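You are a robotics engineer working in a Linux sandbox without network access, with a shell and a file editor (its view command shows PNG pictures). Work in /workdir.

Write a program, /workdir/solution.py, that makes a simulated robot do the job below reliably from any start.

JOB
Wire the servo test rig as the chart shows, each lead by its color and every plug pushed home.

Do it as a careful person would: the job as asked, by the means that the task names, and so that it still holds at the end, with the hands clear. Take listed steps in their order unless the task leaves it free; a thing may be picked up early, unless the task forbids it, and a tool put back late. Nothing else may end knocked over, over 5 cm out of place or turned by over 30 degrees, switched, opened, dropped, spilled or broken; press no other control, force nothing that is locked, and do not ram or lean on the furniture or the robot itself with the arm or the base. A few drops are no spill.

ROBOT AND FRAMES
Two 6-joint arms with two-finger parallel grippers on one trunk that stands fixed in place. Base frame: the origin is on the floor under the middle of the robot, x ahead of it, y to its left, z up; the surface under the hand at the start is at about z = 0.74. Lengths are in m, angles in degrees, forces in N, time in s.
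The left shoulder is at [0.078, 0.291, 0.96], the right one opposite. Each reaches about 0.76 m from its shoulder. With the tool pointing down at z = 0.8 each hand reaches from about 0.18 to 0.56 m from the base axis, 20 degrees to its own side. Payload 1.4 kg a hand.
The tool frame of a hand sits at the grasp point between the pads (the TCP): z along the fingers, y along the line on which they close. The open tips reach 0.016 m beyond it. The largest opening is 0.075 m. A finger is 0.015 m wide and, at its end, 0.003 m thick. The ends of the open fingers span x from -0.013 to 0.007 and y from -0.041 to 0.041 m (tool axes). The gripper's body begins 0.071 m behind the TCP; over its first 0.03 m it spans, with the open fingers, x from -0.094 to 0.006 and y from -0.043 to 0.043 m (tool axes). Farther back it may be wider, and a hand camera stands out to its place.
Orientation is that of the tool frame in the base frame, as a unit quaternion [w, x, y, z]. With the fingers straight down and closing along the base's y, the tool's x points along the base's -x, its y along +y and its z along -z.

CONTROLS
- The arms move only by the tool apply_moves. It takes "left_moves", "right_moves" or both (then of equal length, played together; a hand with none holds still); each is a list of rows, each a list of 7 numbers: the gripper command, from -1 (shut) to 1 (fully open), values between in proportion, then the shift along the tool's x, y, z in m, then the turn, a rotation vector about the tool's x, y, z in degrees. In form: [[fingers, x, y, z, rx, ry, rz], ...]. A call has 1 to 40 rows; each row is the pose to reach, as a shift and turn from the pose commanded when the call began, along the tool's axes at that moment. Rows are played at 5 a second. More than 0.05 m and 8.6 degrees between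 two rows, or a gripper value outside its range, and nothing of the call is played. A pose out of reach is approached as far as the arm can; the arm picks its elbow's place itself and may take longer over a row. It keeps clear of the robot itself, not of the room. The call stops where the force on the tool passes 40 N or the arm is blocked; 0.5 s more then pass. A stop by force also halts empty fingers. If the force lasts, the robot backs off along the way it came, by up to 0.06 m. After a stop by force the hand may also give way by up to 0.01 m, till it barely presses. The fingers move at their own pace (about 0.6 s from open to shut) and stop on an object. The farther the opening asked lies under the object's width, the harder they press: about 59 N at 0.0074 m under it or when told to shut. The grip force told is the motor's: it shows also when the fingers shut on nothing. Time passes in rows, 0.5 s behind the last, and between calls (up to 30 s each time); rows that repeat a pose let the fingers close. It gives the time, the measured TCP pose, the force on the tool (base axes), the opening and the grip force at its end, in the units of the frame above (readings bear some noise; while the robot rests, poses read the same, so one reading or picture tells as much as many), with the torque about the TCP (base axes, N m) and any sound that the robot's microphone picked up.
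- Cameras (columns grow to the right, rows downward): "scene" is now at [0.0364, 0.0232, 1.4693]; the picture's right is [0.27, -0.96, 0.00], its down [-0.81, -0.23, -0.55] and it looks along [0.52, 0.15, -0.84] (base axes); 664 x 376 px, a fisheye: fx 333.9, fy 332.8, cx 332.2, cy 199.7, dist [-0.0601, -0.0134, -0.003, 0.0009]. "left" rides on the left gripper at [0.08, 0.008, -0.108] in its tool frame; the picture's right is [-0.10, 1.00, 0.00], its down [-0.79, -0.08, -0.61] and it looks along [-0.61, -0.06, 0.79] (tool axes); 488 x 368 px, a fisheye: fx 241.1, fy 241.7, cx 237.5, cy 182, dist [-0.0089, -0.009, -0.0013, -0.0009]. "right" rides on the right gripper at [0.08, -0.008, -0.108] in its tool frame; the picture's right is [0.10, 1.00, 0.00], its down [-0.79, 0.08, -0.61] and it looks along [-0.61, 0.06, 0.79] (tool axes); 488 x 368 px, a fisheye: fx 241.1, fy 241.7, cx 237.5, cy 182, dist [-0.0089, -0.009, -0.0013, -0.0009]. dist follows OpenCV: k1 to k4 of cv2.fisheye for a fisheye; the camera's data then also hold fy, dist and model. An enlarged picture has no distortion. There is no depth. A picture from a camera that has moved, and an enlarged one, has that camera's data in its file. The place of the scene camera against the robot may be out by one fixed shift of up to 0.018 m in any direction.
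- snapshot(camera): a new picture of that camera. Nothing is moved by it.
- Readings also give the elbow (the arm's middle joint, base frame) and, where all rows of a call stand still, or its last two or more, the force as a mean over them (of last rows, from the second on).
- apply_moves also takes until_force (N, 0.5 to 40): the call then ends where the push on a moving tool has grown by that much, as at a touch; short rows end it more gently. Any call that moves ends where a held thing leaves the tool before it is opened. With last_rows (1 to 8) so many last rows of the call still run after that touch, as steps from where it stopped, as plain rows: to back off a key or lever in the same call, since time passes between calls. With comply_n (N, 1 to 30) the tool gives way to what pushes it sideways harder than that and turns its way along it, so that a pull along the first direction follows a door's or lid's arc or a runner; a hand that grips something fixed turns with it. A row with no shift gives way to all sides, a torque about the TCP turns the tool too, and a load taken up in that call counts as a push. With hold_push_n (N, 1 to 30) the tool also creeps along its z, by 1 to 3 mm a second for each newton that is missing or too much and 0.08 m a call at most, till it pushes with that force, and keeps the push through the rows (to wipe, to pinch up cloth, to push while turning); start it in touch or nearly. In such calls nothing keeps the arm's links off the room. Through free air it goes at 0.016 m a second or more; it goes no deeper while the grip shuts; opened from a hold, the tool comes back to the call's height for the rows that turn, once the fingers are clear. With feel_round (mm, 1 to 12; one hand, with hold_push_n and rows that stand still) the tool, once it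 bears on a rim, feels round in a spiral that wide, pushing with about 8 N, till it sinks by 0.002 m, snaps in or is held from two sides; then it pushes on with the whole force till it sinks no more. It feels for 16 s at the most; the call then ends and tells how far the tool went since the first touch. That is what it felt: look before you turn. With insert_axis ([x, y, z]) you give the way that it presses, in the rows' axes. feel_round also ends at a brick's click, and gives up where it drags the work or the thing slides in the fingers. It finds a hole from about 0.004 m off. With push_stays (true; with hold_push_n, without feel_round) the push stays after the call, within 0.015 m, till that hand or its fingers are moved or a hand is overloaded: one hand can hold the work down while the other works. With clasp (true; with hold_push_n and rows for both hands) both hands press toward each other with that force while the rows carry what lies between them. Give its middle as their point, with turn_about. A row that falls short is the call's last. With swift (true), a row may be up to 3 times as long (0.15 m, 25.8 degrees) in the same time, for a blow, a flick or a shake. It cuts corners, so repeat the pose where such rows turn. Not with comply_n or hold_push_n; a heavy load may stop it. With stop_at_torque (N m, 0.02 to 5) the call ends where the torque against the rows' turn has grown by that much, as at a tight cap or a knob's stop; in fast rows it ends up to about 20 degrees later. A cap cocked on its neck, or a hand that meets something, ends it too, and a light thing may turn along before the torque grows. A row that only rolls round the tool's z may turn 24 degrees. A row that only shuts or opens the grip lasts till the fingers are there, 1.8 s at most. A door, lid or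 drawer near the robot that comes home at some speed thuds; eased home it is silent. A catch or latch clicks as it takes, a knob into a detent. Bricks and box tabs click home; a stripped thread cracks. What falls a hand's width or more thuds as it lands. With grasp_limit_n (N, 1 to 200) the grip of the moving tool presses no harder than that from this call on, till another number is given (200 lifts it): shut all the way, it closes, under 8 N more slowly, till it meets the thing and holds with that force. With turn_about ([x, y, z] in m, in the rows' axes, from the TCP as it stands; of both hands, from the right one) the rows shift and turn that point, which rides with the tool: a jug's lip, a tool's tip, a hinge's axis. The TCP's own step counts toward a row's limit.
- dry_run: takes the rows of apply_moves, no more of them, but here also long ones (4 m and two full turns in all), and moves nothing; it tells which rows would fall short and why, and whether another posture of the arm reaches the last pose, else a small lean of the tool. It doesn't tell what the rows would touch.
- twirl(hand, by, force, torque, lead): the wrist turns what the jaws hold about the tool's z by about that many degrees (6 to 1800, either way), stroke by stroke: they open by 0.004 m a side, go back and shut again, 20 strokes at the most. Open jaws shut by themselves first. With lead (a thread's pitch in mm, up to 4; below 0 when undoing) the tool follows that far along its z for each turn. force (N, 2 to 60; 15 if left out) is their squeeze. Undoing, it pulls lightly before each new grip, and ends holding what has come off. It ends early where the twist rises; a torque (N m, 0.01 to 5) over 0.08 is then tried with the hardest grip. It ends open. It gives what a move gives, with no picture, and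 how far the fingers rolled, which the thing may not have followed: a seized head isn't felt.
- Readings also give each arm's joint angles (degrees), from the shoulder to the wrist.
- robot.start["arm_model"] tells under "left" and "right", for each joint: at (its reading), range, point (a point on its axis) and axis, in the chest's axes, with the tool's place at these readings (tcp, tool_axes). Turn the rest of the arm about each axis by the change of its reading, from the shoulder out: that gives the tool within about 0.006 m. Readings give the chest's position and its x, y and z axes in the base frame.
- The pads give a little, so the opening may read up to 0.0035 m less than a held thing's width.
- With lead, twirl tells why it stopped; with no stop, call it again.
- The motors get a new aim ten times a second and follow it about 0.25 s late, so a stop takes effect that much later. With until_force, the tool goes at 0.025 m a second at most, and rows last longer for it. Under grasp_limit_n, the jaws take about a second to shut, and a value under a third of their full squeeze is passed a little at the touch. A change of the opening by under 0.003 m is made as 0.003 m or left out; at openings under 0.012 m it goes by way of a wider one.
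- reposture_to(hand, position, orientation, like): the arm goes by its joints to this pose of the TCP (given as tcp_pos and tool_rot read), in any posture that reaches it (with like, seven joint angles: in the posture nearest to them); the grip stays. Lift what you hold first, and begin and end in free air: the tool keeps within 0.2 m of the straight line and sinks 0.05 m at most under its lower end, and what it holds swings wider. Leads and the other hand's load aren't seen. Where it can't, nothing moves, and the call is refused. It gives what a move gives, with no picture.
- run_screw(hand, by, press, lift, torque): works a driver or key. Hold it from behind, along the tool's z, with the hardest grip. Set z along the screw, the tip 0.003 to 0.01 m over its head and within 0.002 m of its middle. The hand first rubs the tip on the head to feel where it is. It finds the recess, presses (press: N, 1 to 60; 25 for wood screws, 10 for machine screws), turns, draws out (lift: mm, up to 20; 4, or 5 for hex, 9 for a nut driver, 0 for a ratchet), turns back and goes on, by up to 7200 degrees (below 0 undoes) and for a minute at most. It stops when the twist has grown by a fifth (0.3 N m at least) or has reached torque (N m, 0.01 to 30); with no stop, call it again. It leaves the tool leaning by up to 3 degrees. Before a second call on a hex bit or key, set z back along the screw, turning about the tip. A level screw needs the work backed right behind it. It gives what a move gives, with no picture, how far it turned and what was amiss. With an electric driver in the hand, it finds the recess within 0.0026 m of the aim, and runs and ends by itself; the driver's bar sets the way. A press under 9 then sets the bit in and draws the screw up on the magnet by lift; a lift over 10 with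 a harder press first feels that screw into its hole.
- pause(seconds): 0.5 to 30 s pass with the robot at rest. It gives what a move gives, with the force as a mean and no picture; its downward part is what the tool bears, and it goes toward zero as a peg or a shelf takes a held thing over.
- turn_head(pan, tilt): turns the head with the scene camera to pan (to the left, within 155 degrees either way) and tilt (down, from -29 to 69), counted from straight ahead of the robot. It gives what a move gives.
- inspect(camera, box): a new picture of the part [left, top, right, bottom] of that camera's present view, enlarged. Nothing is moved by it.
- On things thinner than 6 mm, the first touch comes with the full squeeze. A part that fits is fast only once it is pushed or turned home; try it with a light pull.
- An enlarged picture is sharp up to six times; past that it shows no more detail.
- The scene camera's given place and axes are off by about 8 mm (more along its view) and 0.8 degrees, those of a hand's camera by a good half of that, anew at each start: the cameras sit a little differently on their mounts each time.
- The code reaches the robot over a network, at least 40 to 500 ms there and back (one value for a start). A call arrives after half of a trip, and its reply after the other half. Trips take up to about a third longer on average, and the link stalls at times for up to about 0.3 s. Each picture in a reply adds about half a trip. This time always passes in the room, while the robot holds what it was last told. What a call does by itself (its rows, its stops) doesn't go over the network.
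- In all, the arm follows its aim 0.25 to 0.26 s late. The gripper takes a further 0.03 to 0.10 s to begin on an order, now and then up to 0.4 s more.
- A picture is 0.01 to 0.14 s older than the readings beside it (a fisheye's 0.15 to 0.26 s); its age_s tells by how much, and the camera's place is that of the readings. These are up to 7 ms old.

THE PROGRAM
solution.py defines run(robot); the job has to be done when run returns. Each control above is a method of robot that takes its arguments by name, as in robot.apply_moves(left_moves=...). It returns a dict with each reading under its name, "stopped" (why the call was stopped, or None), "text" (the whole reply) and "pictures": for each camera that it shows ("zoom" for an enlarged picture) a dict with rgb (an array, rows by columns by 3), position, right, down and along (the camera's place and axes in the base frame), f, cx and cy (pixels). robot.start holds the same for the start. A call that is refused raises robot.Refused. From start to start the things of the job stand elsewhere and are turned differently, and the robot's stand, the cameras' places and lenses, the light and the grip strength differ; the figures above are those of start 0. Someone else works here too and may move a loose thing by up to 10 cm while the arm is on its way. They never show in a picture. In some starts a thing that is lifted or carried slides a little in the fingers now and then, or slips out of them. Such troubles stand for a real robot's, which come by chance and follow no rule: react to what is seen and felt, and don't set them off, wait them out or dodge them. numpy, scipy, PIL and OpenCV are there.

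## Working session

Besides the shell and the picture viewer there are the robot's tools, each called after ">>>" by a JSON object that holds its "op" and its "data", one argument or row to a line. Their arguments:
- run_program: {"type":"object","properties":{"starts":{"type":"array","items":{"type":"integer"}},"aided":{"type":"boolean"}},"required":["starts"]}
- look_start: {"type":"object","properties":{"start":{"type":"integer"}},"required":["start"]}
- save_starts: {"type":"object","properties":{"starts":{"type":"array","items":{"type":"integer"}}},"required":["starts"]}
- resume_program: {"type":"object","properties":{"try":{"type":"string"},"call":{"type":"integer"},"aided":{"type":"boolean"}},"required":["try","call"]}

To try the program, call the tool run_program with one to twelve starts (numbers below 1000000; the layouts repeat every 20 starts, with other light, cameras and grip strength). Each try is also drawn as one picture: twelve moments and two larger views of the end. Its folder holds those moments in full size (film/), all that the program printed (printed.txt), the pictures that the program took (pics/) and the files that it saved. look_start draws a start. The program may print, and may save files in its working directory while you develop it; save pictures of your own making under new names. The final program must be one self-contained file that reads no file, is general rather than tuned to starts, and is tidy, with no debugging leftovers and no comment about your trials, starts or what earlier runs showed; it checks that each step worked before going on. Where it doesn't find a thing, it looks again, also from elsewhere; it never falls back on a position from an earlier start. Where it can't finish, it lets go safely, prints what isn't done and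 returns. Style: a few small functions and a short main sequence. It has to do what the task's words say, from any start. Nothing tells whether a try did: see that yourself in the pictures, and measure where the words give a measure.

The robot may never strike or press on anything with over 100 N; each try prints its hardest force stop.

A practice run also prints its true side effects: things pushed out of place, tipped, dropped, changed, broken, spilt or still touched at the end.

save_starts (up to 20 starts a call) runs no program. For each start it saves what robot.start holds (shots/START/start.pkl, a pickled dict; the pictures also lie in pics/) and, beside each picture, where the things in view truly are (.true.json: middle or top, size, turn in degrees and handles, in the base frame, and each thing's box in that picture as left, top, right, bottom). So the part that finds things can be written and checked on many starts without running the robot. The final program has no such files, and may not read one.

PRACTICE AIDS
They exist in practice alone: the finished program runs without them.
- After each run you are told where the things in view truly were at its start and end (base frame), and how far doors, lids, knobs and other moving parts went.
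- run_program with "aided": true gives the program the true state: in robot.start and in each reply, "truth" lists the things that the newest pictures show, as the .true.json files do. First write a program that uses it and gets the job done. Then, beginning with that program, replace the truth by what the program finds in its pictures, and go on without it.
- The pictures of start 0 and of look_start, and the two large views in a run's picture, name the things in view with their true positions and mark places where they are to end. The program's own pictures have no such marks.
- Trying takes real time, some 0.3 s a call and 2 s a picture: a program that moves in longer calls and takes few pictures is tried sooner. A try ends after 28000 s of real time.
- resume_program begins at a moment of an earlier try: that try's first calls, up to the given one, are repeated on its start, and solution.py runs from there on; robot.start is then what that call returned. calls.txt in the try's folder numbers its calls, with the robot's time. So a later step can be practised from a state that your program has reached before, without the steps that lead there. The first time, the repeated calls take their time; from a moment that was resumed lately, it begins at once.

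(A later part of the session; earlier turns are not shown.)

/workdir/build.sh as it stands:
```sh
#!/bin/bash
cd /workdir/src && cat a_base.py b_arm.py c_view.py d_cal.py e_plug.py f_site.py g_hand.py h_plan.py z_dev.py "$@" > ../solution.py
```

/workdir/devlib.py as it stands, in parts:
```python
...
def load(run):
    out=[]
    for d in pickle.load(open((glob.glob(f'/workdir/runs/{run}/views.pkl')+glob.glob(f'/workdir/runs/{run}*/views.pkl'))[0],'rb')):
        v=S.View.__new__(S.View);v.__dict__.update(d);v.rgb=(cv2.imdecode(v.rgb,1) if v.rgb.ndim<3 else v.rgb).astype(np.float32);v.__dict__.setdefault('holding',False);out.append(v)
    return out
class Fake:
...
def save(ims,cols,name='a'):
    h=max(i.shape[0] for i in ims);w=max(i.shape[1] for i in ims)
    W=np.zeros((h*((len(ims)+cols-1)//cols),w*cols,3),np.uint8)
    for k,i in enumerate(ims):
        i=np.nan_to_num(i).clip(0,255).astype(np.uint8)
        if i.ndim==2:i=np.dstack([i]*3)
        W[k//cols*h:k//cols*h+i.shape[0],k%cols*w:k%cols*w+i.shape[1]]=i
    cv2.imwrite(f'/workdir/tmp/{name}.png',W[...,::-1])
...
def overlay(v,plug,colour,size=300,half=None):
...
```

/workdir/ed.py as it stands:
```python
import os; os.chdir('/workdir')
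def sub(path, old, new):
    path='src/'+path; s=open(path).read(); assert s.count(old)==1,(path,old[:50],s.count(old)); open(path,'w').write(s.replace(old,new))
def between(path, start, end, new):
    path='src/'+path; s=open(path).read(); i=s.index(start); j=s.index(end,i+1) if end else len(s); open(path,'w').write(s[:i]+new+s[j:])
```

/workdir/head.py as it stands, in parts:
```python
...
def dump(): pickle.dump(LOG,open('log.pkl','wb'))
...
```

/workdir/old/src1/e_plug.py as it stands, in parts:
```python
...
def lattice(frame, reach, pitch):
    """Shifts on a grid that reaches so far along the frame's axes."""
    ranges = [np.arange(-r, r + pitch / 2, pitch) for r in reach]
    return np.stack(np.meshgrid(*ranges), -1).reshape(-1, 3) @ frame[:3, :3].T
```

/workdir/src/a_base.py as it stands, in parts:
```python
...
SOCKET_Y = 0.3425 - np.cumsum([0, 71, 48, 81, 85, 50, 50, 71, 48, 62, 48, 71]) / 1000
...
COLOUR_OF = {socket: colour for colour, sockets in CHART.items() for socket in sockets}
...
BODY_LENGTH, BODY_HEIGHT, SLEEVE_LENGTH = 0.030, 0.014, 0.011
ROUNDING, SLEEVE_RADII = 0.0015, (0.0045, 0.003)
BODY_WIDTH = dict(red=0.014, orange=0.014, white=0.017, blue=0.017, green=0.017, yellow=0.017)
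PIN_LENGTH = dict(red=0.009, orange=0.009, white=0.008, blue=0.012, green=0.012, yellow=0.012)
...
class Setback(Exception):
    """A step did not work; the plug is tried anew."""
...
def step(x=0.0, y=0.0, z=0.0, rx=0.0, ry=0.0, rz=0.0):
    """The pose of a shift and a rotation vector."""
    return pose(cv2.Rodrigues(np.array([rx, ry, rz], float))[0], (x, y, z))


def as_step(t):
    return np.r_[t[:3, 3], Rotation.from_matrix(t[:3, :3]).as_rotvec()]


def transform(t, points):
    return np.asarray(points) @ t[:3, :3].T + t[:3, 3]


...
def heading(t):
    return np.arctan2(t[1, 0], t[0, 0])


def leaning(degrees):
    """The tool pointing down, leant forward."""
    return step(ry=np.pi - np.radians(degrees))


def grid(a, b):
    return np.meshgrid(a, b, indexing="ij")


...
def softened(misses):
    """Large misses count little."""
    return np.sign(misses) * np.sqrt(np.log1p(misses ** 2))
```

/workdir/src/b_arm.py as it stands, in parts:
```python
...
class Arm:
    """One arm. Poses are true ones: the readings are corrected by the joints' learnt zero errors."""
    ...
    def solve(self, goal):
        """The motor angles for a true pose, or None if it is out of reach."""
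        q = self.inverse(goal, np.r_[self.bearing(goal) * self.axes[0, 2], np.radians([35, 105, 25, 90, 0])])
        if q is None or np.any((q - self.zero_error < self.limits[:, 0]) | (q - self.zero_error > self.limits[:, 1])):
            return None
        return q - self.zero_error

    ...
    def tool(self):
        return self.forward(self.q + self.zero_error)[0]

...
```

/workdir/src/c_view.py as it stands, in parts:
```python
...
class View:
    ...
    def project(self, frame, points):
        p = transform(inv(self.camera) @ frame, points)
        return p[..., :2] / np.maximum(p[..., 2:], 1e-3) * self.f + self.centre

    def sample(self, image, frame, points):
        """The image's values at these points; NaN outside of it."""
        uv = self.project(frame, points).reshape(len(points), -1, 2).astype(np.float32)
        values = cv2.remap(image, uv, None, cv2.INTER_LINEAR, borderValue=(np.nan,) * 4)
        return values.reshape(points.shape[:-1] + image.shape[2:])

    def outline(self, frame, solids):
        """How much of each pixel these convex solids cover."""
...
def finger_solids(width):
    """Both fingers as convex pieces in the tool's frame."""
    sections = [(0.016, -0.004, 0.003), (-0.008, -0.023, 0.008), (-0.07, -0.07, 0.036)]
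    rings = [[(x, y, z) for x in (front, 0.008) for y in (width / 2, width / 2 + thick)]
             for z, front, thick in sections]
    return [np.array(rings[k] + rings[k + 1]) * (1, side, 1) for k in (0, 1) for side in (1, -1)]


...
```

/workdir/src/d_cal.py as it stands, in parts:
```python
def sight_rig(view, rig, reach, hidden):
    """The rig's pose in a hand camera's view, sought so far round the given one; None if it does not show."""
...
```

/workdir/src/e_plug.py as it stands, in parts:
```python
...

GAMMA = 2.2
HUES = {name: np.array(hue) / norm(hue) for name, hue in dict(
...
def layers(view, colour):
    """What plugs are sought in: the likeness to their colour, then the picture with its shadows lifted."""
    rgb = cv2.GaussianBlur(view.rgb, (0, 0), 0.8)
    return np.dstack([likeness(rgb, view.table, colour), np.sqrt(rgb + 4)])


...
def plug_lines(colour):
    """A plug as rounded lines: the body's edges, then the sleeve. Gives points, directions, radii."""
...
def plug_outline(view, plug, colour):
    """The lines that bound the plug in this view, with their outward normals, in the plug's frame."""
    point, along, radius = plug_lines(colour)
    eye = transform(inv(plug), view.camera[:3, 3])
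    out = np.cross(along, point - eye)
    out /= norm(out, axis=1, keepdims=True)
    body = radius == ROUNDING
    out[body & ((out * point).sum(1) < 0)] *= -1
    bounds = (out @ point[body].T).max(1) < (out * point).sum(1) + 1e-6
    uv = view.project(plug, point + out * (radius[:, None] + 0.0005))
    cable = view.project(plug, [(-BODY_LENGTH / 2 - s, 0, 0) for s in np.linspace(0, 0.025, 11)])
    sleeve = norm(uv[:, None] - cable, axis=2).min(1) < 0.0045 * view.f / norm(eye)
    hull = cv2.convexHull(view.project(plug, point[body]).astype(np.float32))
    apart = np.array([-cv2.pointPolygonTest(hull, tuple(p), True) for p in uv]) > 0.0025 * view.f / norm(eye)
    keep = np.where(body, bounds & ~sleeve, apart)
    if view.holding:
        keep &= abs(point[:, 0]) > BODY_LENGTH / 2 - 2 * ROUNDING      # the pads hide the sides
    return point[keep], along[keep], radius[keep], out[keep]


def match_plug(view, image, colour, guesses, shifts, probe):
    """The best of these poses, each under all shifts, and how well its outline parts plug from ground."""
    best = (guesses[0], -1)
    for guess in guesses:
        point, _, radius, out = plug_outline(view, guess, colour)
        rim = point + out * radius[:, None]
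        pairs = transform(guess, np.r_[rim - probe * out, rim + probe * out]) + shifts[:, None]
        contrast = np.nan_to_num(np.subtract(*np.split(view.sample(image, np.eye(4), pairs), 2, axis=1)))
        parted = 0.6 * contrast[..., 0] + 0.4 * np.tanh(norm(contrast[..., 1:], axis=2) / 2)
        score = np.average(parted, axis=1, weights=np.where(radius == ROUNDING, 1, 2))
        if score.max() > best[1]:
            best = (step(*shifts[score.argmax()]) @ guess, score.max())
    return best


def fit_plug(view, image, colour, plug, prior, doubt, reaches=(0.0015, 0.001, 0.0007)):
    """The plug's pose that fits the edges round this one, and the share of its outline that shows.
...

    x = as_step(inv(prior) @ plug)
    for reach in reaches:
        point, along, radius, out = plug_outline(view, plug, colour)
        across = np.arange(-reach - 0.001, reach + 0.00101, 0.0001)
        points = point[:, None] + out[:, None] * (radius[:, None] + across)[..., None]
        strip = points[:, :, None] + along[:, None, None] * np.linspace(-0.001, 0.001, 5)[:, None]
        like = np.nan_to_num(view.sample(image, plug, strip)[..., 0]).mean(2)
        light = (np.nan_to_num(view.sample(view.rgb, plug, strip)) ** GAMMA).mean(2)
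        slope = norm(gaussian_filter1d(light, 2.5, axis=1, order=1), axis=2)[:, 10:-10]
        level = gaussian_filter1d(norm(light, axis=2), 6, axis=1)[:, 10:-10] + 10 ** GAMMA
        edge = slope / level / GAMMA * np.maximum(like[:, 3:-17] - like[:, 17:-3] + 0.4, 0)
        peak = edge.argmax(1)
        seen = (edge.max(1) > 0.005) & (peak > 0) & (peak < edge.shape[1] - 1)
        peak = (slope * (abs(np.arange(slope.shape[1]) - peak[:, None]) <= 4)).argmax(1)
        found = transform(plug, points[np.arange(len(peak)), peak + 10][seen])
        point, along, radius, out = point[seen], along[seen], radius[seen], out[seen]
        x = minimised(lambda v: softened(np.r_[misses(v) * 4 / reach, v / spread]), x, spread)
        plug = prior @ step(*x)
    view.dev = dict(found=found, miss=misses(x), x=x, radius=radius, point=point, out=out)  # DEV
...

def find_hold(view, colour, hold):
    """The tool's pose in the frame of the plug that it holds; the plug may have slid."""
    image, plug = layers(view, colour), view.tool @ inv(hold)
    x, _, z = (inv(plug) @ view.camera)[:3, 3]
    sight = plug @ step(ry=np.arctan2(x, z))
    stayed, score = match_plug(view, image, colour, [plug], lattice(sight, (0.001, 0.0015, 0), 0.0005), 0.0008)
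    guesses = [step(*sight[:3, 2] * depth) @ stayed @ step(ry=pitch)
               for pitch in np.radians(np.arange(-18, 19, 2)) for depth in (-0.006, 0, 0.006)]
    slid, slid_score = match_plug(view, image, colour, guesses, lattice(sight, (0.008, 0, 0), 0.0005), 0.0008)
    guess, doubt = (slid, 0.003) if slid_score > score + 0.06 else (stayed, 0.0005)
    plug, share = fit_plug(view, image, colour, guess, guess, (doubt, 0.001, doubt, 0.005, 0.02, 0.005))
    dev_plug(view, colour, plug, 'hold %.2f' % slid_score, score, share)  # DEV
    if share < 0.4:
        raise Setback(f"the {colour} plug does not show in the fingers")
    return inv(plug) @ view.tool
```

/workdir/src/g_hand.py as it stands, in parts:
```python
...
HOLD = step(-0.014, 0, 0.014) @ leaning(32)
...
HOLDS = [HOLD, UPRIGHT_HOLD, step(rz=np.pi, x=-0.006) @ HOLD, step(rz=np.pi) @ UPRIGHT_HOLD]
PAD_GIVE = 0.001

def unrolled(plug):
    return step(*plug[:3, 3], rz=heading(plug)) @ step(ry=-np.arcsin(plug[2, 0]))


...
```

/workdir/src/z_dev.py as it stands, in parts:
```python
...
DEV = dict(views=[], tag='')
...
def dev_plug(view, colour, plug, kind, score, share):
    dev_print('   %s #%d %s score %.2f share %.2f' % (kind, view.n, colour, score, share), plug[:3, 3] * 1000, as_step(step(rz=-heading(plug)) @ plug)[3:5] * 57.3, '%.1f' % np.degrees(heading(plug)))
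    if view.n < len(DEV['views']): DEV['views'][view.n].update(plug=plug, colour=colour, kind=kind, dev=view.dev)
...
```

>>> {"op": "run_program", "data": {
  "starts": [2]
}}

```text
start 2: the program ran to its end; ended at 36 s after 262 calls; force stops 0; side effects: none; picture: runs/019_start2/film.png
truly, at the start (base frame, m): red lead middle [0.378, 0.316, 0.743]; red plug middle [0.476, 0.353, 0.747], turned -88.0 degrees; red plug middle [0.478, 0.285, 0.747], turned -88.0 degrees; orange lead middle [0.29, -0.027, 0.743]; orange plug middle [0.391, 0.001, 0.747], turned -93.0 degrees; orange plug middle [0.387, -0.067, 0.747], turned -93.0 degrees; white lead middle [0.226, -0.208, 0.742]; white plug middle [0.318, -0.159, 0.747], turned -81.0 degrees; white plug middle [0.328, -0.227, 0.747], turned -81.0 degrees; blue lead middle [0.258, 0.387, 0.743]; blue plug middle [0.364, 0.382, 0.747], turned -112.0 degrees; blue plug middle [0.339, 0.319, 0.747], turned -111.0 degrees; green lead middle [0.365, -0.165, 0.743]; green plug middle [0.459, -0.13, 0.747], turned -79.0 degrees; green plug middle [0.471, -0.197, 0.747], turned -80.0 degrees; yellow lead middle [0.361, 0.173, 0.743]
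truly, at the end (base frame, m): red lead middle [0.378, 0.316, 0.743]; red plug middle [0.476, 0.353, 0.747], turned -88.0 degrees; red plug middle [0.478, 0.285, 0.747], turned -88.0 degrees; orange lead middle [0.29, -0.027, 0.743]; orange plug middle [0.391, 0.001, 0.747], turned -93.0 degrees; orange plug middle [0.387, -0.067, 0.747], turned -93.0 degrees; white lead middle [0.226, -0.208, 0.742]; white plug middle [0.318, -0.159, 0.747], turned -81.0 degrees; white plug middle [0.328, -0.227, 0.747], turned -81.0 degrees; blue lead middle [0.258, 0.387, 0.743]; blue plug middle [0.364, 0.382, 0.747], turned -112.0 degrees; blue plug middle [0.339, 0.319, 0.747], turned -111.0 degrees; green lead middle [0.365, -0.165, 0.743]; green plug middle [0.459, -0.13, 0.747], turned -79.0 degrees; green plug middle [0.471, -0.197, 0.747], turned -80.0 degrees; yellow lead middle [0.361, 0.173, 0.743]
```

```bash
cd /workdir && ./build.sh && ./py - <<'EOF'
from devlib import *
import re,collections
D=pickle.load(open('runs/019_start2/dry.pkl','rb'))
print(collections.Counter(re.sub(r'[-\d.]+','#',d[2])[:170] for d in D).most_common(6))
arm=Arm(Fake(2),'right')
bad=[d for d in D if 'body' in d[2]]; good=[d for d in D if 'body' not in d[2]]
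def feat(d):
    g,q=d[0],d[1]
    cam=(g@arm.mount)[:3,3]; w=transform(g,(0,0,-0.19))
    return np.r_[cam[:3],norm(cam[:2]),w,norm(w[:2]),norm(cam[:2]-arm.pivots[0,:2]),np.degrees(q[:4])/100]
print(len(bad))
for d in sorted(bad,key=lambda d:-feat(d)[0])[:14]: print('B',feat(d).round(3)*1000, re.findall(r'short by[^)]*',d[2])[:1])
for d in sorted(good,key=lambda d:feat(d)[3])[:10]: print('G',feat(d).round(3)*1000)
EOF
```

```text
[('every row is in reach', 212), ("right hand would fall short: row # (row #: the arm would meet the robot's body; short by # m and # degrees; no clear posture reaches the last pose from here; it does with", 25), ("right hand would fall short: row # (row #: the arm would meet the robot's body; short by # m and # degrees; no clear posture reaches the last pose from here)", 18), ("right hand would fall short: row # (row #: the arm would meet the robot's body; short by # m and # degrees; another posture of the arm reaches the last pose)", 5)]
48
B [ 208. -156.  781.  260.  201. -156.  895.  255.  207.  534.  207. 1550. -350.] ['short by 0.056 m and 16.0 degrees; no clear posture reaches the last pose from here; it does with the tool turned by [1.0, 21.0, 21.0] degrees about the base axes']
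B [ 185. -175.  810.  255.  206. -159.  922.  261.  177.  394.  166. 1496. -169.] ['short by 0.017 m and 2.0 degrees; no clear posture reaches the last pose from here; it does with the tool turned by [-5.0, 14.0, 0.0] degrees about the base axes']
B [ 183. -175.  840.  253.  189. -171.  954.  255.  175.  298.  -42. 1537.  321.] ['short by 0.026 m and 11.0 degrees; no clear posture reaches the last pose from here; it does with the tool turned by [-5.0, 9.0, -11.0] degrees about the base axes']
B [ 178. -197.  840.  266.  184. -192.  954.  266.  157.  244.  -99. 1587.  210.] ['short by 0.027 m and 10.0 degrees; no clear posture reaches the last pose from here; it does with the tool turned by [-6.0, 9.0, -11.0] degrees about the base axes']
B [ 177.  -95.  840.  201.  177.  -88.  954.  197.  236.  516.   87. 1428.    4.] ['short by 0.03 m and 4.0 degrees; no clear posture reaches the last pose from here; it does with the tool turned by [-6.0, 11.0, -8.0] degrees about the base axes']
B [ 174. -283.  857.  332.  171. -214.  949.  274.  116.  493.   42. 1592.  102.] ['short by 0.071 m and 25.0 degrees; no clear posture reaches the last pose from here']
B [ 173. -309.  810.  354.  193. -326.  922.  379.  114. -225.   46. 1660. -182.] ['short by 0.075 m and 17.0 degrees; no clear posture reaches the last pose from here; it does with the tool turned by [-7.0, 11.0, -8.0] degrees about the base axes']
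B [ 172.  -22.  810.  173.  187.   -1.  922.  187.  300.  632.  337. 1188.  -19.] ['short by 0.094 m and 11.0 degrees; no clear posture reaches the last pose from here; it does with the tool turned by [1.0, 14.0, 6.0] degrees about the base axes']
B [168. 169. 781. 239. 171. 176. 895. 245. 482. 714. 635. 623. 616.] ['short by 0.12 m and 10.0 degrees; no clear posture reaches the last pose from here; it does with the tool turned by [2.0, -13.0, 8.0] degrees about the base axes']
B [168.  83. 810. 187. 193.  75. 922. 207. 398. 633. 421. 999. 414.] ['short by 0.093 m and 10.0 degrees; no clear posture reaches the last pose from here; it does with the tool turned by [-4.0, 28.0, -11.0] degrees about the base axes']
B [ 167.  -36.  781.  170.  159.  -36.  895.  163.  285.  715.  315. 1341. -299.] ['short by 0.194 m and 39.0 degrees; no clear posture reaches the last pose from here']
B [ 165. -256.  916.  305.  180. -324. 1008.  370.  114. -294. -201. 1584.  370.] ['short by 0.041 m and 15.0 degrees; no clear posture reaches the last pose from here']
B [ 163. -447.  781.  476.  168. -442.  895.  473.  179. -516.  206. 1593. -448.] ['short by 0.144 m and 22.0 degrees; no clear posture reaches the last pose from here; it does with the tool turned by [-7.0, 8.0, -11.0] degrees about the base axes']
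B [ 162.   18.  840.  163.  162.   25.  954.  164.  334.  651.  257. 1171.  178.] ['short by 0.061 m and 5.0 degrees; no clear posture reaches the last pose from here; it does with the tool turned by [1.0, 15.0, 0.0] degrees about the base axes']
G [  81.  -49.  999.   95.  107.  -52. 1111.  119.  252.  679.  -47. 1164.  677.]
G [  65.  -76.  999.  100.   83.  -58. 1111.  101.  224.  759.  -50. 1180.  440.]
G [  49.   89.  999.  102.   75.   91. 1111.  118.  390.  806.  262.  795.  757.]
G [  96.   57.  999.  112.  121.   49. 1111.  130.  359.  724.  173.  921.  810.]
G [ 148.   16.  869.  149.  173.    7.  981.  173.  329.  612.  218. 1175.  455.]
G [ 151.  -41. 1046.  157.  186. -101. 1138.  211.  274.  472. -117. 1208.  740.]
G [ 144.  -68.  869.  159.  170.  -72.  981.  185.  247.  530.   80. 1361.  294.]
G [ 160.  -27.  999.  162.  180.  -43. 1111.  185.  291.  555.   19. 1103.  801.]
G [ 181.  -47.  999.  187.  186.  -21. 1111.  187.  281.  654.  105. 1029.  346.]
G [ 186.  -37.  810.  189.  195.  -12.  922.  195.  292.  633.  332. 1202.  -50.]
```

```bash
cd /workdir && ./py - <<'EOF'
from devlib import *
D=pickle.load(open('runs/019_start2/dry.pkl','rb'))
arm=Arm(Fake(2),'right'); print(np.degrees(arm.limits).round().tolist())
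im=np.full((520,1100,3),255,np.uint8)
for d in D:
    g,q=d[0],np.degrees(d[1]); w=transform(g,(0,0,-0.19)); cam=(g@arm.mount)[:3,3]
    bad='no clear' in d[2]
    p=(int(500-w[1]*1100)-100,int(500-w[0]*1100))
    cv2.circle(im,p,3 if w[2]<0.99 else 1,(255,0,0) if bad else (0,150,0),-1)
    if bad or w[0]<0.23 or q[2]>140: cv2.putText(im,'%d/%d'%(q[2],q[3]),(p[0]+3,p[1]),0,0.33,(255,0,0) if bad else (0,120,0),1)
for x in (0.1,0.2,0.3): cv2.line(im,(0,int(500-x*1100)),(1100,int(500-x*1100)),(200,200,200))
for y in (0,-0.291): cv2.line(im,(int(400-y*1100),0),(int(400-y*1100),520),(200,200,200))
save([im],1)
g=step(0.305,-0.161,0.761,rz=0.15)@leaning(32); print(np.degrees(arm.solve(g)),transform(g,(0,0,-0.19)),(g@arm.mount)[:3,3])
EOF
```

```text
[[-144.0, 169.0], [-84.0, 114.0], [22.0, 169.0], [-82.0, 84.0], [12.0, 168.0], [-114.0, 114.0]]
[ 34.06  14.43 152.78 -16.64 103.17  22.  ] [ 0.21 -0.18  0.92] [ 0.18 -0.19  0.81]
```

View /workdir/tmp/a.png

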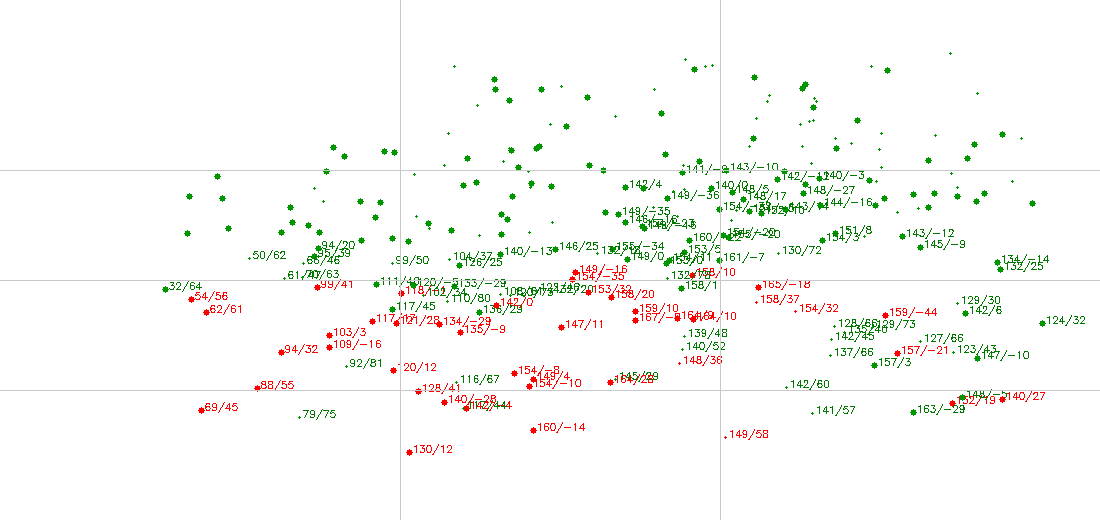

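```bash
cd /workdir && sed -i 's/^GAMMA = 2.2/GAMMA = 1/' src/e_plug.py && ./build.sh && ./py - <<'EOF'
from devlib import *
ims=[]
for run,socks in (('018_start2',(0,1)),('018_start3',(0,1,3))):
    V=load(run)
    for v in V:
        if getattr(v,'kind','')=='rig':
            for s in socks:
                if s==v.socket or abs(s-v.socket)>1: continue
                col=COLOUR_OF[s]; home=v.seen@step(-0.015,SOCKET_Y[s])
                uv=v.project(home,[(0,0,0),(-0.02,0,0)])
                if uv.min()<35 or uv.max()>453: continue
                img=layers(v,col)
                g,sc=match_plug(v,img,col,[home],lattice(v.seen,(0,0.002,0.002),0.0005),0.001)
                if sc<0.5: continue
                v.holding=False
                p,share=fit_plug(v,img,col,g,home,(0.01,0.01,0.01,0.01,0.01,0.01))
                ray=home[:3,3]-v.camera[:3,3]; ray/=norm(ray)
                print(run,v.n,s,'%.2f %.2f'%(sc,share),as_step(inv(home)@p)*U,'depth %.1f'%(1000*ray@(p[:3,3]-home[:3,3])))
                if len(ims)<4 and v.n%2: del v.dev; ims.append(overlay(v,home,col,400).copy())
V=load('017_start1'); v=V[-1]; v.table=load('014_start1')[23].table
site_rig=load('014_start1')[26].seen
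for v0 in (v,):
    v.camera=v.tool@v.mount
    rig=site_rig
    hidden=cv2.dilate(v.outline(v.tool,finger_solids(v.width)),np.ones((7,7)))
    rig=sight_rig(v,rig,0.03,hidden)
    if rig is not None:
        home=rig@step(-0.015,SOCKET_Y[8]); ims.append(overlay(v,home,'green',400).copy())
        p,share=fit_plug(v,layers(v,'green'),'green',home,home,(0.01,0.01,0.01,0.01,0.01,0.01)); print(share,as_step(inv(home)@p)*U)
save(ims,5)
EOF
```

```text
018_start2 88 1 0.90 0.97 [ 4.07  0.97 -1.74 -0.05 -0.27 -0.39] depth 4.5
018_start2 89 1 0.91 0.97 [ 3.55  0.99 -1.44 -0.15 -0.42 -0.39] depth 4.0
018_start2 90 1 0.92 0.97 [ 3.38  0.83 -1.19 -0.1  -0.21 -0.28] depth 3.7
018_start2 91 1 0.93 0.97 [ 3.52  0.86 -1.58  0.05 -0.24 -0.35] depth 3.9
0.90625 [ 1.99  0.61 -2.21 -0.03  0.06 -0.16]
```

View /workdir/tmp/a.png

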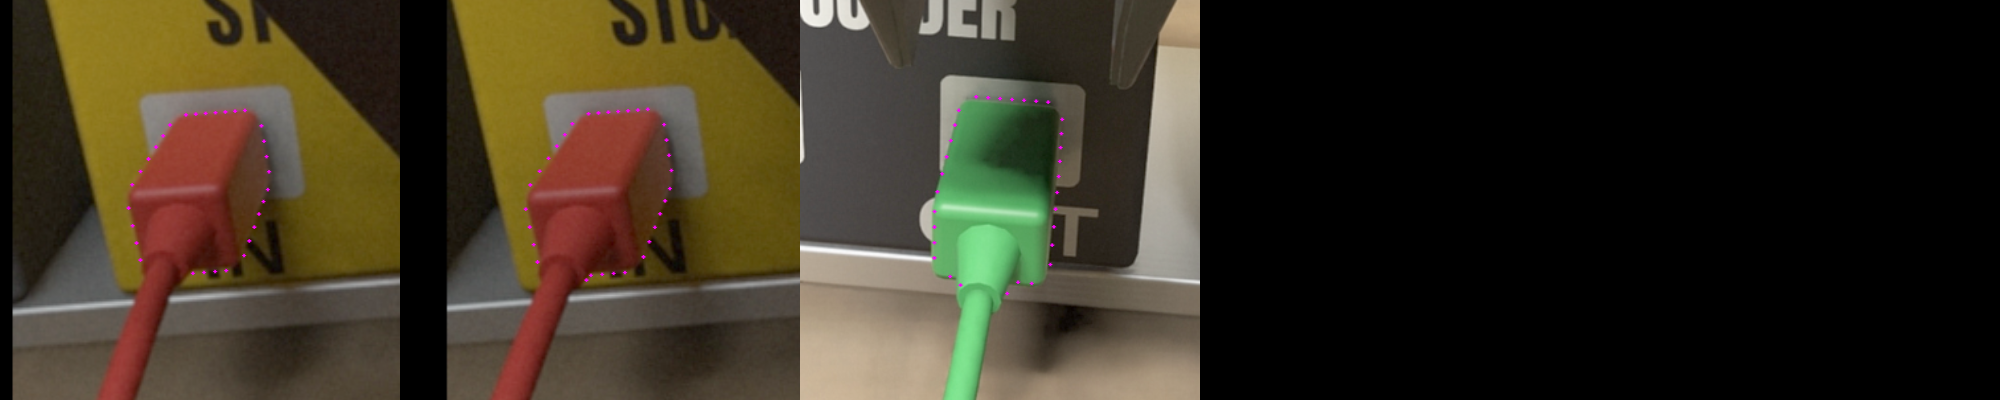

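```bash
cd /workdir && cat > tmp/t2.py <<'EOF'
from devlib import *
import collections
VS=[v for k in range(6) for v in load('018_start%d'%k) if getattr(v,'kind','')=='find' and v.f<700]
obs=[]
for v in VS:
    prior=step(*v.plug[:3,3],rz=heading(v.plug))
    p,share=fit_plug(v,layers(v,v.colour),v.colour,v.plug,prior,(0.01,0.01,0.01,0.02,0.02,0.05))
    if share>0.9 and abs(p[2,3]-0.744)<0.004:
        d=v.dev; along=np.cross(d['out'],transform(inv(p),v.camera[:3,3])-d['point'])
        pt,al,ra=plug_lines(v.colour); al=np.array([al[np.argmin(norm(pt-q,axis=1))] for q in d['point']])
        obs.append((v.colour,p,v.camera[:3,3],d['found'],d['point'],al,d['radius'],d['out']))
print(len(obs))
def res(x,o,dims):
    c,p,eye,found,point,along,radius,out=o
    dL,dWb,dWw,dH,r,dS=dims
    body=radius==ROUNDING
    half0=np.array([BODY_LENGTH,BODY_WIDTH[c],BODY_HEIGHT])/2-ROUNDING
    half=np.array([BODY_LENGTH+dL,BODY_WIDTH[c]+(dWb if BODY_WIDTH[c]<0.015 else dWw),BODY_HEIGHT+dH])/2-r
    point=np.where(body[:,None],point*half/half0,point); radius=np.where(body,r,radius+dS)
    back=inv(p@step(*x)); n=np.cross(along,transform(back,found)-transform(back,eye)); n*=np.sign((n*out).sum(1,keepdims=True))/norm(n,axis=1,keepdims=True)
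    q=p@step(*x)
    return np.r_[softened((((transform(back,eye)-point)*n).sum(1)-radius)/0.0001),(q[2,3]-0.747)/0.0015,q[2,:2]/0.01]
from scipy.sparse import lil_matrix
def allres(z):
    dims=z[:6]*1e-3; return np.concatenate([res(z[6+6*i:12+6*i]*[1e-3,1e-3,1e-3,.01,.01,.01],o,dims) for i,o in enumerate(obs)])
z=np.r_[0,0,0,0,1.5,0,np.zeros(6*len(obs))]
n=[len(o[3])+3 for o in obs]; sp=lil_matrix((sum(n),len(z)),dtype=int); sp[:,:6]=1
for i,(a,b) in enumerate(zip(np.cumsum([0]+n),np.cumsum(n))): sp[a:b,6+6*i:12+6*i]=1
print((allres(z)**2).mean())
r=least_squares(allres,z,jac_sparsity=sp,max_nfev=40); print(r.x[:6],(r.fun**2).mean())
zs=collections.defaultdict(list)
for i,o in enumerate(obs): zs[o[0]].append((o[1]@step(*r.x[6+6*i:12+6*i]*[1e-3,1e-3,1e-3,.01,.01,.01]))[2,3]*1000)
print({c:(len(a),np.round(np.mean(a),1),np.round(np.std(a),1)) for c,a in zs.items()})
EOF
./py tmp/t2.py
```

```text
64
1.0982096522614408
[ 0.6  -0.19 -0.1   0.75  3.54 -0.17] 0.5018074327868548
{'green': (15, np.float64(746.5), np.float64(0.9)), 'blue': (14, np.float64(747.2), np.float64(1.0)), 'red': (22, np.float64(747.1), np.float64(0.8)), 'orange': (6, np.float64(748.6), np.float64(1.3)), 'white': (5, np.float64(747.4), np.float64(1.1)), 'yellow': (2, np.float64(748.6), np.float64(0.6))}
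```

```bash
cd /workdir && sed -i 's/dims=z\[:6\]\*1e-3;/dims=z[:6]*1e-3*MASK;/; s/^obs=\[\]/obs=[]; MASK=np.array(eval(sys.argv[1]))/; s/ and v.f<700\]/ and v.f<int(sys.argv[2])]/; s/share>0.9/share>0.8/' tmp/t2.py && ./py tmp/t2.py "[0,1,1,0,1,1]" 700 & cd /workdir; sleep 1; ./py tmp/t2.py "[1,1,1,1,1,1]" 1700; wait; ./py tmp/t2.py "[0,1,1,0,1,1]" 1700
```

```text
71
1.2235060666889588
[ 0.   -0.29 -0.23  0.    2.42 -0.17] 0.5699897031416317
{'green': (20, np.float64(746.6), np.float64(1.2)), 'blue': (14, np.float64(747.4), np.float64(0.9)), 'red': (22, np.float64(747.2), np.float64(0.8)), 'orange': (6, np.float64(748.7), np.float64(1.4)), 'white': (7, np.float64(747.6), np.float64(1.0)), 'yellow': (2, np.float64(748.8), np.float64(0.7))}
186
1.5527140600535438
[ 1.09 -0.16 -0.14 -0.16  3.43 -0.17] 0.6344376544259324
{'green': (57, np.float64(746.3), np.float64(1.7)), 'blue': (37, np.float64(747.4), np.float64(1.8)), 'red': (46, np.float64(747.0), np.float64(0.9)), 'orange': (16, np.float64(748.4), np.float64(1.1)), 'white': (23, np.float64(748.2), np.float64(1.4)), 'yellow': (7, np.float64(747.7), np.float64(1.0))}
186
1.5527140600535438
[-0.   -0.3  -0.26  0.    2.71 -0.18] 0.656413595788943
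{'green': (57, np.float64(746.3), np.float64(1.7)), 'blue': (37, np.float64(747.6), np.float64(1.8)), 'red': (46, np.float64(747.3), np.float64(1.0)), 'orange': (16, np.float64(748.6), np.float64(1.3)), 'white': (23, np.float64(748.5), np.float64(1.4)), 'yellow': (7, np.float64(747.8), np.float64(1.3))}
```

```bash
cd /workdir && python3 - <<'EOF'
from ed import *
sub('a_base.py','ROUNDING, SLEEVE_RADII = 0.0015, (0.0045, 0.003)','ROUNDING, SLEEVE_RADII = 0.0026, (0.0043, 0.0028)')
sub('a_base.py','BODY_WIDTH = dict(red=0.014, orange=0.014, white=0.017, blue=0.017, green=0.017, yellow=0.017)','BODY_WIDTH = dict(red=0.01375, orange=0.01375, white=0.01675, blue=0.01675, green=0.01675, yellow=0.01675)')
sub('g_hand.py','PAD_GIVE = 0.001','PAD_GIVE = 0.0008')
sub('e_plug.py','GAMMA = 1\n','')
sub('e_plug.py','''        light = (np.nan_to_num(view.sample(view.rgb, plug, strip)) ** GAMMA).mean(2)
''','''        light = np.nan_to_num(view.sample(view.rgb, plug, strip)).mean(2)
''')
sub('e_plug.py',' + 10 ** GAMMA',' + 10')
sub('e_plug.py','slope / level / GAMMA *','slope / level *')
sub('e_plug.py','''    if view.holding:
        keep &= abs(point[:, 0]) > BODY_LENGTH / 2 - 2 * ROUNDING      # the pads hide the sides
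''','''    if view.holding:                                                   # the pads hide the sides
        keep = body & ~sleeve & np.where(along[:, 2] == 1, point[:, 0] < 0, bounds & (along[:, 1] == 1))
''')
EOF
./build.sh; cat > tmp/t3.py <<'EOF'
from devlib import *
rows=[]
for k in range(6):
    V=load('018_start%d'%k)
    hold=None
    for v in V:
        if getattr(v,'kind','')=='find' and v.f>700:
            p,_=fit_plug(v,layers(v,v.colour),v.colour,v.plug,step(*v.plug[:3,3],rz=heading(v.plug)),(0.005,0.005,0.005,0.02,0.02,0.05))
            m=as_step(inv(unrolled(p))@v.tool@inv(HOLD)); hold=step(*m*(1,0,1,0,1,0))@HOLD
        if getattr(v,'kind','').startswith('hold'):
            v.prior=hold; rows.append((k,v))
pickle.dump([(k,v) for k,v in rows],open('tmp/holds.pkl','wb'))
ims=[]
for k,v in rows:
    plug=v.tool@inv(v.prior); x,_,z=(inv(plug)@v.camera)[:3,3]
    sight=plug@step(ry=np.arctan2(x,z))
    edge=plug@step(0.0124,0,0.0044); edge[:3,:3]=sight[:3,:3]
    a,b=grid(np.arange(0.012,-0.012,-0.0001),np.linspace(-0.004,0.004,17))
    light=v.sample(v.rgb,edge,np.dstack([a+ROUNDING,b,0*a]))
    m=light.mean(1); s=norm(gaussian_filter1d(m,2,axis=0,order=1),axis=1)/(gaussian_filter1d(norm(m,axis=1),6)+10)
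    sharp=s-gaussian_filter1d(s,10)
    col=np.concatenate([light,np.repeat(np.repeat((sharp/sharp[40:170].max()*255).clip(0,255)[:,None,None],3,2),14,1),np.zeros((len(m),3,3))],1); col[120,-8:]=(255,0,255)
    ims.append(cv2.resize(col,None,fx=1,fy=2))
save(ims,len(ims))
EOF
./py tmp/t3.py
```

```text
(no output)
```

View /workdir/tmp/a.png

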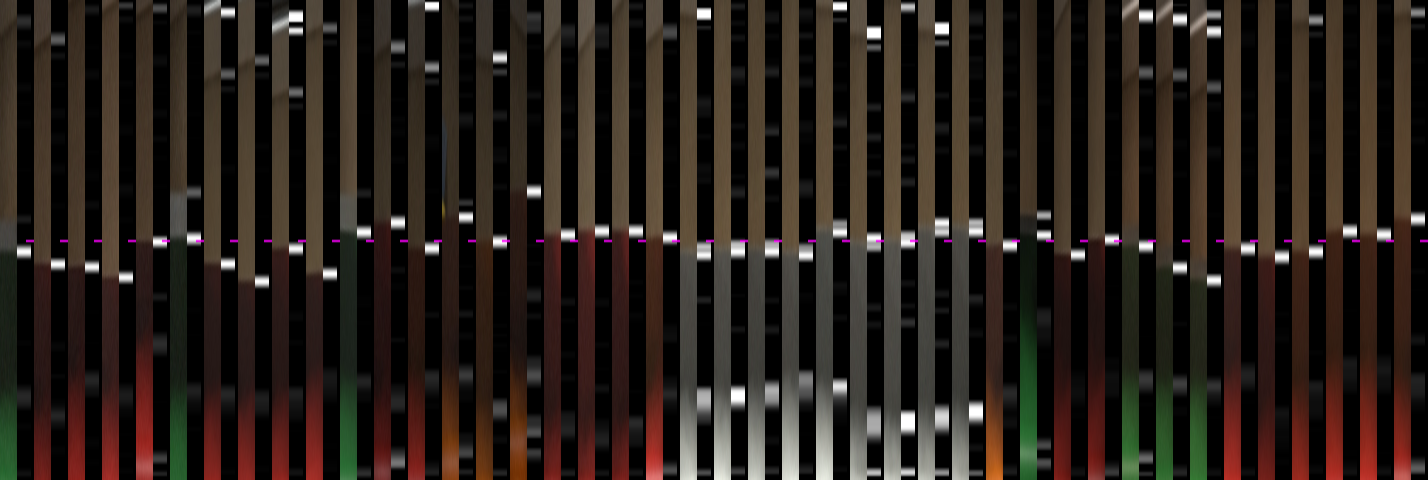

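```bash
cd /workdir && python3 - <<'EOF'
from ed import *
between('e_plug.py','def find_hold(view',None,'''def front_rise(view, plug):
    """How far a held plug's front edge lies above this pose's. It is sharp, unlike the gleams on the top."""
    rise, y = grid(np.arange(-0.01, 0.012, 0.0001), np.linspace(-0.004, 0.004, 17))
    points = np.dstack([0 * y + (BODY_LENGTH - ROUNDING) / 2, y, BODY_HEIGHT / 2 + rise])
    light = np.nan_to_num(view.sample(view.rgb, plug, points)).mean(1)
    slope = norm(gaussian_filter1d(light, 2, axis=0, order=1), axis=1) / (norm(light, axis=1) + 30)
    return rise[np.argmax((slope - gaussian_filter1d(slope, 10)) * np.exp(-(rise[:, 0] / 0.007) ** 2)), 0]


def find_hold(view, colour, hold):
    """The tool's pose in the frame of the plug that it holds; the plug may have slid."""
    image, prior = layers(view, colour), view.tool @ inv(hold)
    x, _, z = (inv(prior) @ view.camera)[:3, 3]
    sight, heel = prior @ step(ry=np.arctan2(x, z)), step(-BODY_LENGTH / 2, 0, -BODY_HEIGHT / 2)
    plug, score = match_plug(view, image, colour, [prior], lattice(sight, (0.005, 0.0025, 0), 0.00025), 0.0005)
    plug = plug @ heel @ step(ry=-front_rise(view, plug) / 0.022) @ inv(heel)
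    plug, share = fit_plug(view, image, colour, plug, plug, (0.001, 0.001, 0.001, 0.005, 0.03, 0.005), (0.001, 0.0007, 0.0007))
    dev_plug(view, colour, plug, 'hold', score, share)  # DEV
    if share < 0.5:
        raise Setback(f"the {colour} plug does not show in the fingers")
    return inv(plug) @ view.tool
''')
sub('e_plug.py','''        score = np.average(parted, axis=1, weights=np.where(radius == ROUNDING, 1, 2))
''','''        weights = np.where(point[:, 0] > 0, 0, 1 + (point[:, 2] < -0.004)) if view.holding else 1 + (radius != ROUNDING)
        score = np.average(parted, axis=1, weights=weights)
''')
EOF
./build.sh; cat > tmp/t4.py <<'EOF'
from devlib import *
rows=pickle.load(open('tmp/holds.pkl','rb')); ims=[]
VV={}
for k,v in rows:
    if k not in VV: VV={k:load('018_start%d'%k)}
    V=VV[k]
    S.dev_plug=lambda view,c,p,kind,score,share:setattr(view,'note','%.2f %.2f'%(score,share))
    try: h=find_hold(v,v.colour,v.prior)
    except Setback as e: print(e); h=v.prior
    d=as_step(inv(v.tool@inv(v.prior))@v.tool@inv(h))*U
    i=v.n+1; last=None
    while i<len(V) and (getattr(V[i],'kind','')=='rig' or (i==v.n+1 and hasattr(V[i],'side'))):
        if hasattr(V[i],'seen'): last=V[i]
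        i+=1
    s=''
    if last is not None:
        s='end %s'%((inv(last.seen@step(y=SOCKET_Y[last.socket]))@last.tool@inv(h)@step(x=0.015+PIN_LENGTH[v.colour]))[:3,3]*1000)+('  HOME' if not hasattr(V[min(i,len(V)-1)],'side') else '')
    print(k,v.n,v.colour,v.note,d[[0,1,2,4]],s)
    im=overlay(v,v.tool@inv(h),v.colour,220,0.02*v.f/0.135).copy(); cv2.putText(im,'%d/%d'%(k,v.n),(3,14),0,0.5,(0,255,255),1); ims.append(im)
save(ims[::2],7)
EOF
./py tmp/t4.py
```

```text
0 23 green 0.98 0.94 [-0.18  0.33 -0.46  0.12] 
0 55 red 0.95 0.87 [-1.07  0.08 -1.26 -2.18] 
0 62 red 0.89 1.00 [-1.92  0.09 -1.36 -3.93] 
0 69 red 0.92 1.00 [-1.64  0.14 -2.15 -4.52] 
0 76 red 0.87 1.00 [-1.04  0.1   0.18 -0.48] 
0 83 green 0.96 1.00 [-1.74  0.34 -0.23 -5.15] 
1 37 red 0.91 0.94 [-0.57  0.1  -1.   -0.19] 
1 51 red 0.73 1.00 [-6.45  0.04  0.5   0.93] 
1 58 red 0.95 0.81 [ 0.9   0.14 -0.88 -0.59] 
1 65 red 0.79 1.00 [-4.78 -0.01  0.09 -0.17] 
1 96 green 0.93 0.82 [0.78 0.14 0.24 0.39] 
2 30 red 0.94 0.81 [1.7  0.16 0.4  0.32] end [7.29 0.03 1.08]  HOME
2 42 red 0.80 1.00 [-0.56  0.25 -0.16  0.16] end [7.26 0.57 1.09]  HOME
2 79 orange 0.91 0.81 [0.84 0.25 1.08 0.77] 
2 86 orange 0.96 0.69 [ 0.91  0.14 -0.22  1.07] end [ 9.18  0.27 -0.35]  HOME
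2 98 orange 0.93 0.69 [ 2.65  0.1   1.41 -1.32] 
3 32 red 0.93 0.75 [ 0.13  0.53  0.14 -0.78] end [2.27 0.41 0.84]
3 37 red 0.93 0.75 [ 0.02 -0.63  0.27 -1.2 ] end [-2.    0.66  3.55]
3 42 red 0.93 0.75 [-0.17 -0.52  0.37 -1.42] end [ 7.11 -0.5   1.4 ]  HOME
3 54 red 0.95 0.94 [-0.23  0.17  0.22 -0.25] end [7.09 0.17 0.89]  HOME
3 123 white 0.89 0.81 [ 1.51  0.08 -1.21  0.27] end [-3.05  0.65 -3.89]
3 128 white 0.90 0.81 [ 1.44  0.17 -1.04  0.02] end [-3.34  0.54 -2.1 ]
3 133 white 0.88 0.75 [ 1.47  0.15 -1.06  0.21] 
3 141 white 1.00 0.94 [ 0.81  0.13 -0.63  2.59] end [1.25 0.01 0.65]
3 147 white 1.00 0.88 [ 0.93  0.16  0.02 -0.46] 
3 154 white 0.85 0.69 [ 0.61 -0.44  0.08  1.2 ] end [-4.2  -0.66 -1.34]
3 160 white 0.86 0.76 [ 0.7  -0.45 -0.02  1.56] end [-0.17 -0.55  0.83]
3 165 white 0.85 0.75 [ 0.37 -0.5   0.61 -0.46] end [-4.47 -1.65 -3.58]
3 170 white 0.79 0.62 [ 0.53 -0.5   0.39  0.4 ] end [ 6.74 -0.63  3.51]  HOME
3 188 orange 0.90 0.94 [ 0.18  0.17 -0.22  0.49] 
4 31 green 0.98 1.00 [-1.27  0.4   0.95  1.11] end [9.14 0.63 1.07]  HOME
4 94 red 0.97 0.94 [-0.58  0.27 -0.54 -0.07] 
4 101 red 0.94 0.94 [-0.14  0.17  0.08 -0.25] 
5 17 green 0.97 0.82 [-0.06  0.26 -0.34 -0.52] 
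5 24 green 0.97 1.00 [-0.9   0.06 -1.13 -0.  ] 
5 31 green 0.96 1.00 [-1.71  0.14 -1.46  0.2 ] 
5 51 red 0.81 1.00 [-2.42  0.25  0.64  0.71] 
5 59 red 0.85 0.88 [-1.22 -0.26 -0.55 -1.45] end [11.24 -0.26 -0.14]  HOME
5 71 red 0.88 1.00 [-0.14  0.03 -0.55 -0.08] 
5 78 red 0.88 1.00 [-0.3   0.1   0.62 -0.22] 
5 85 red 0.94 1.00 [-0.12  0.12  0.38  0.06] 
5 92 red 0.91 0.75 [0.84 0.13 0.83 0.01] 
```

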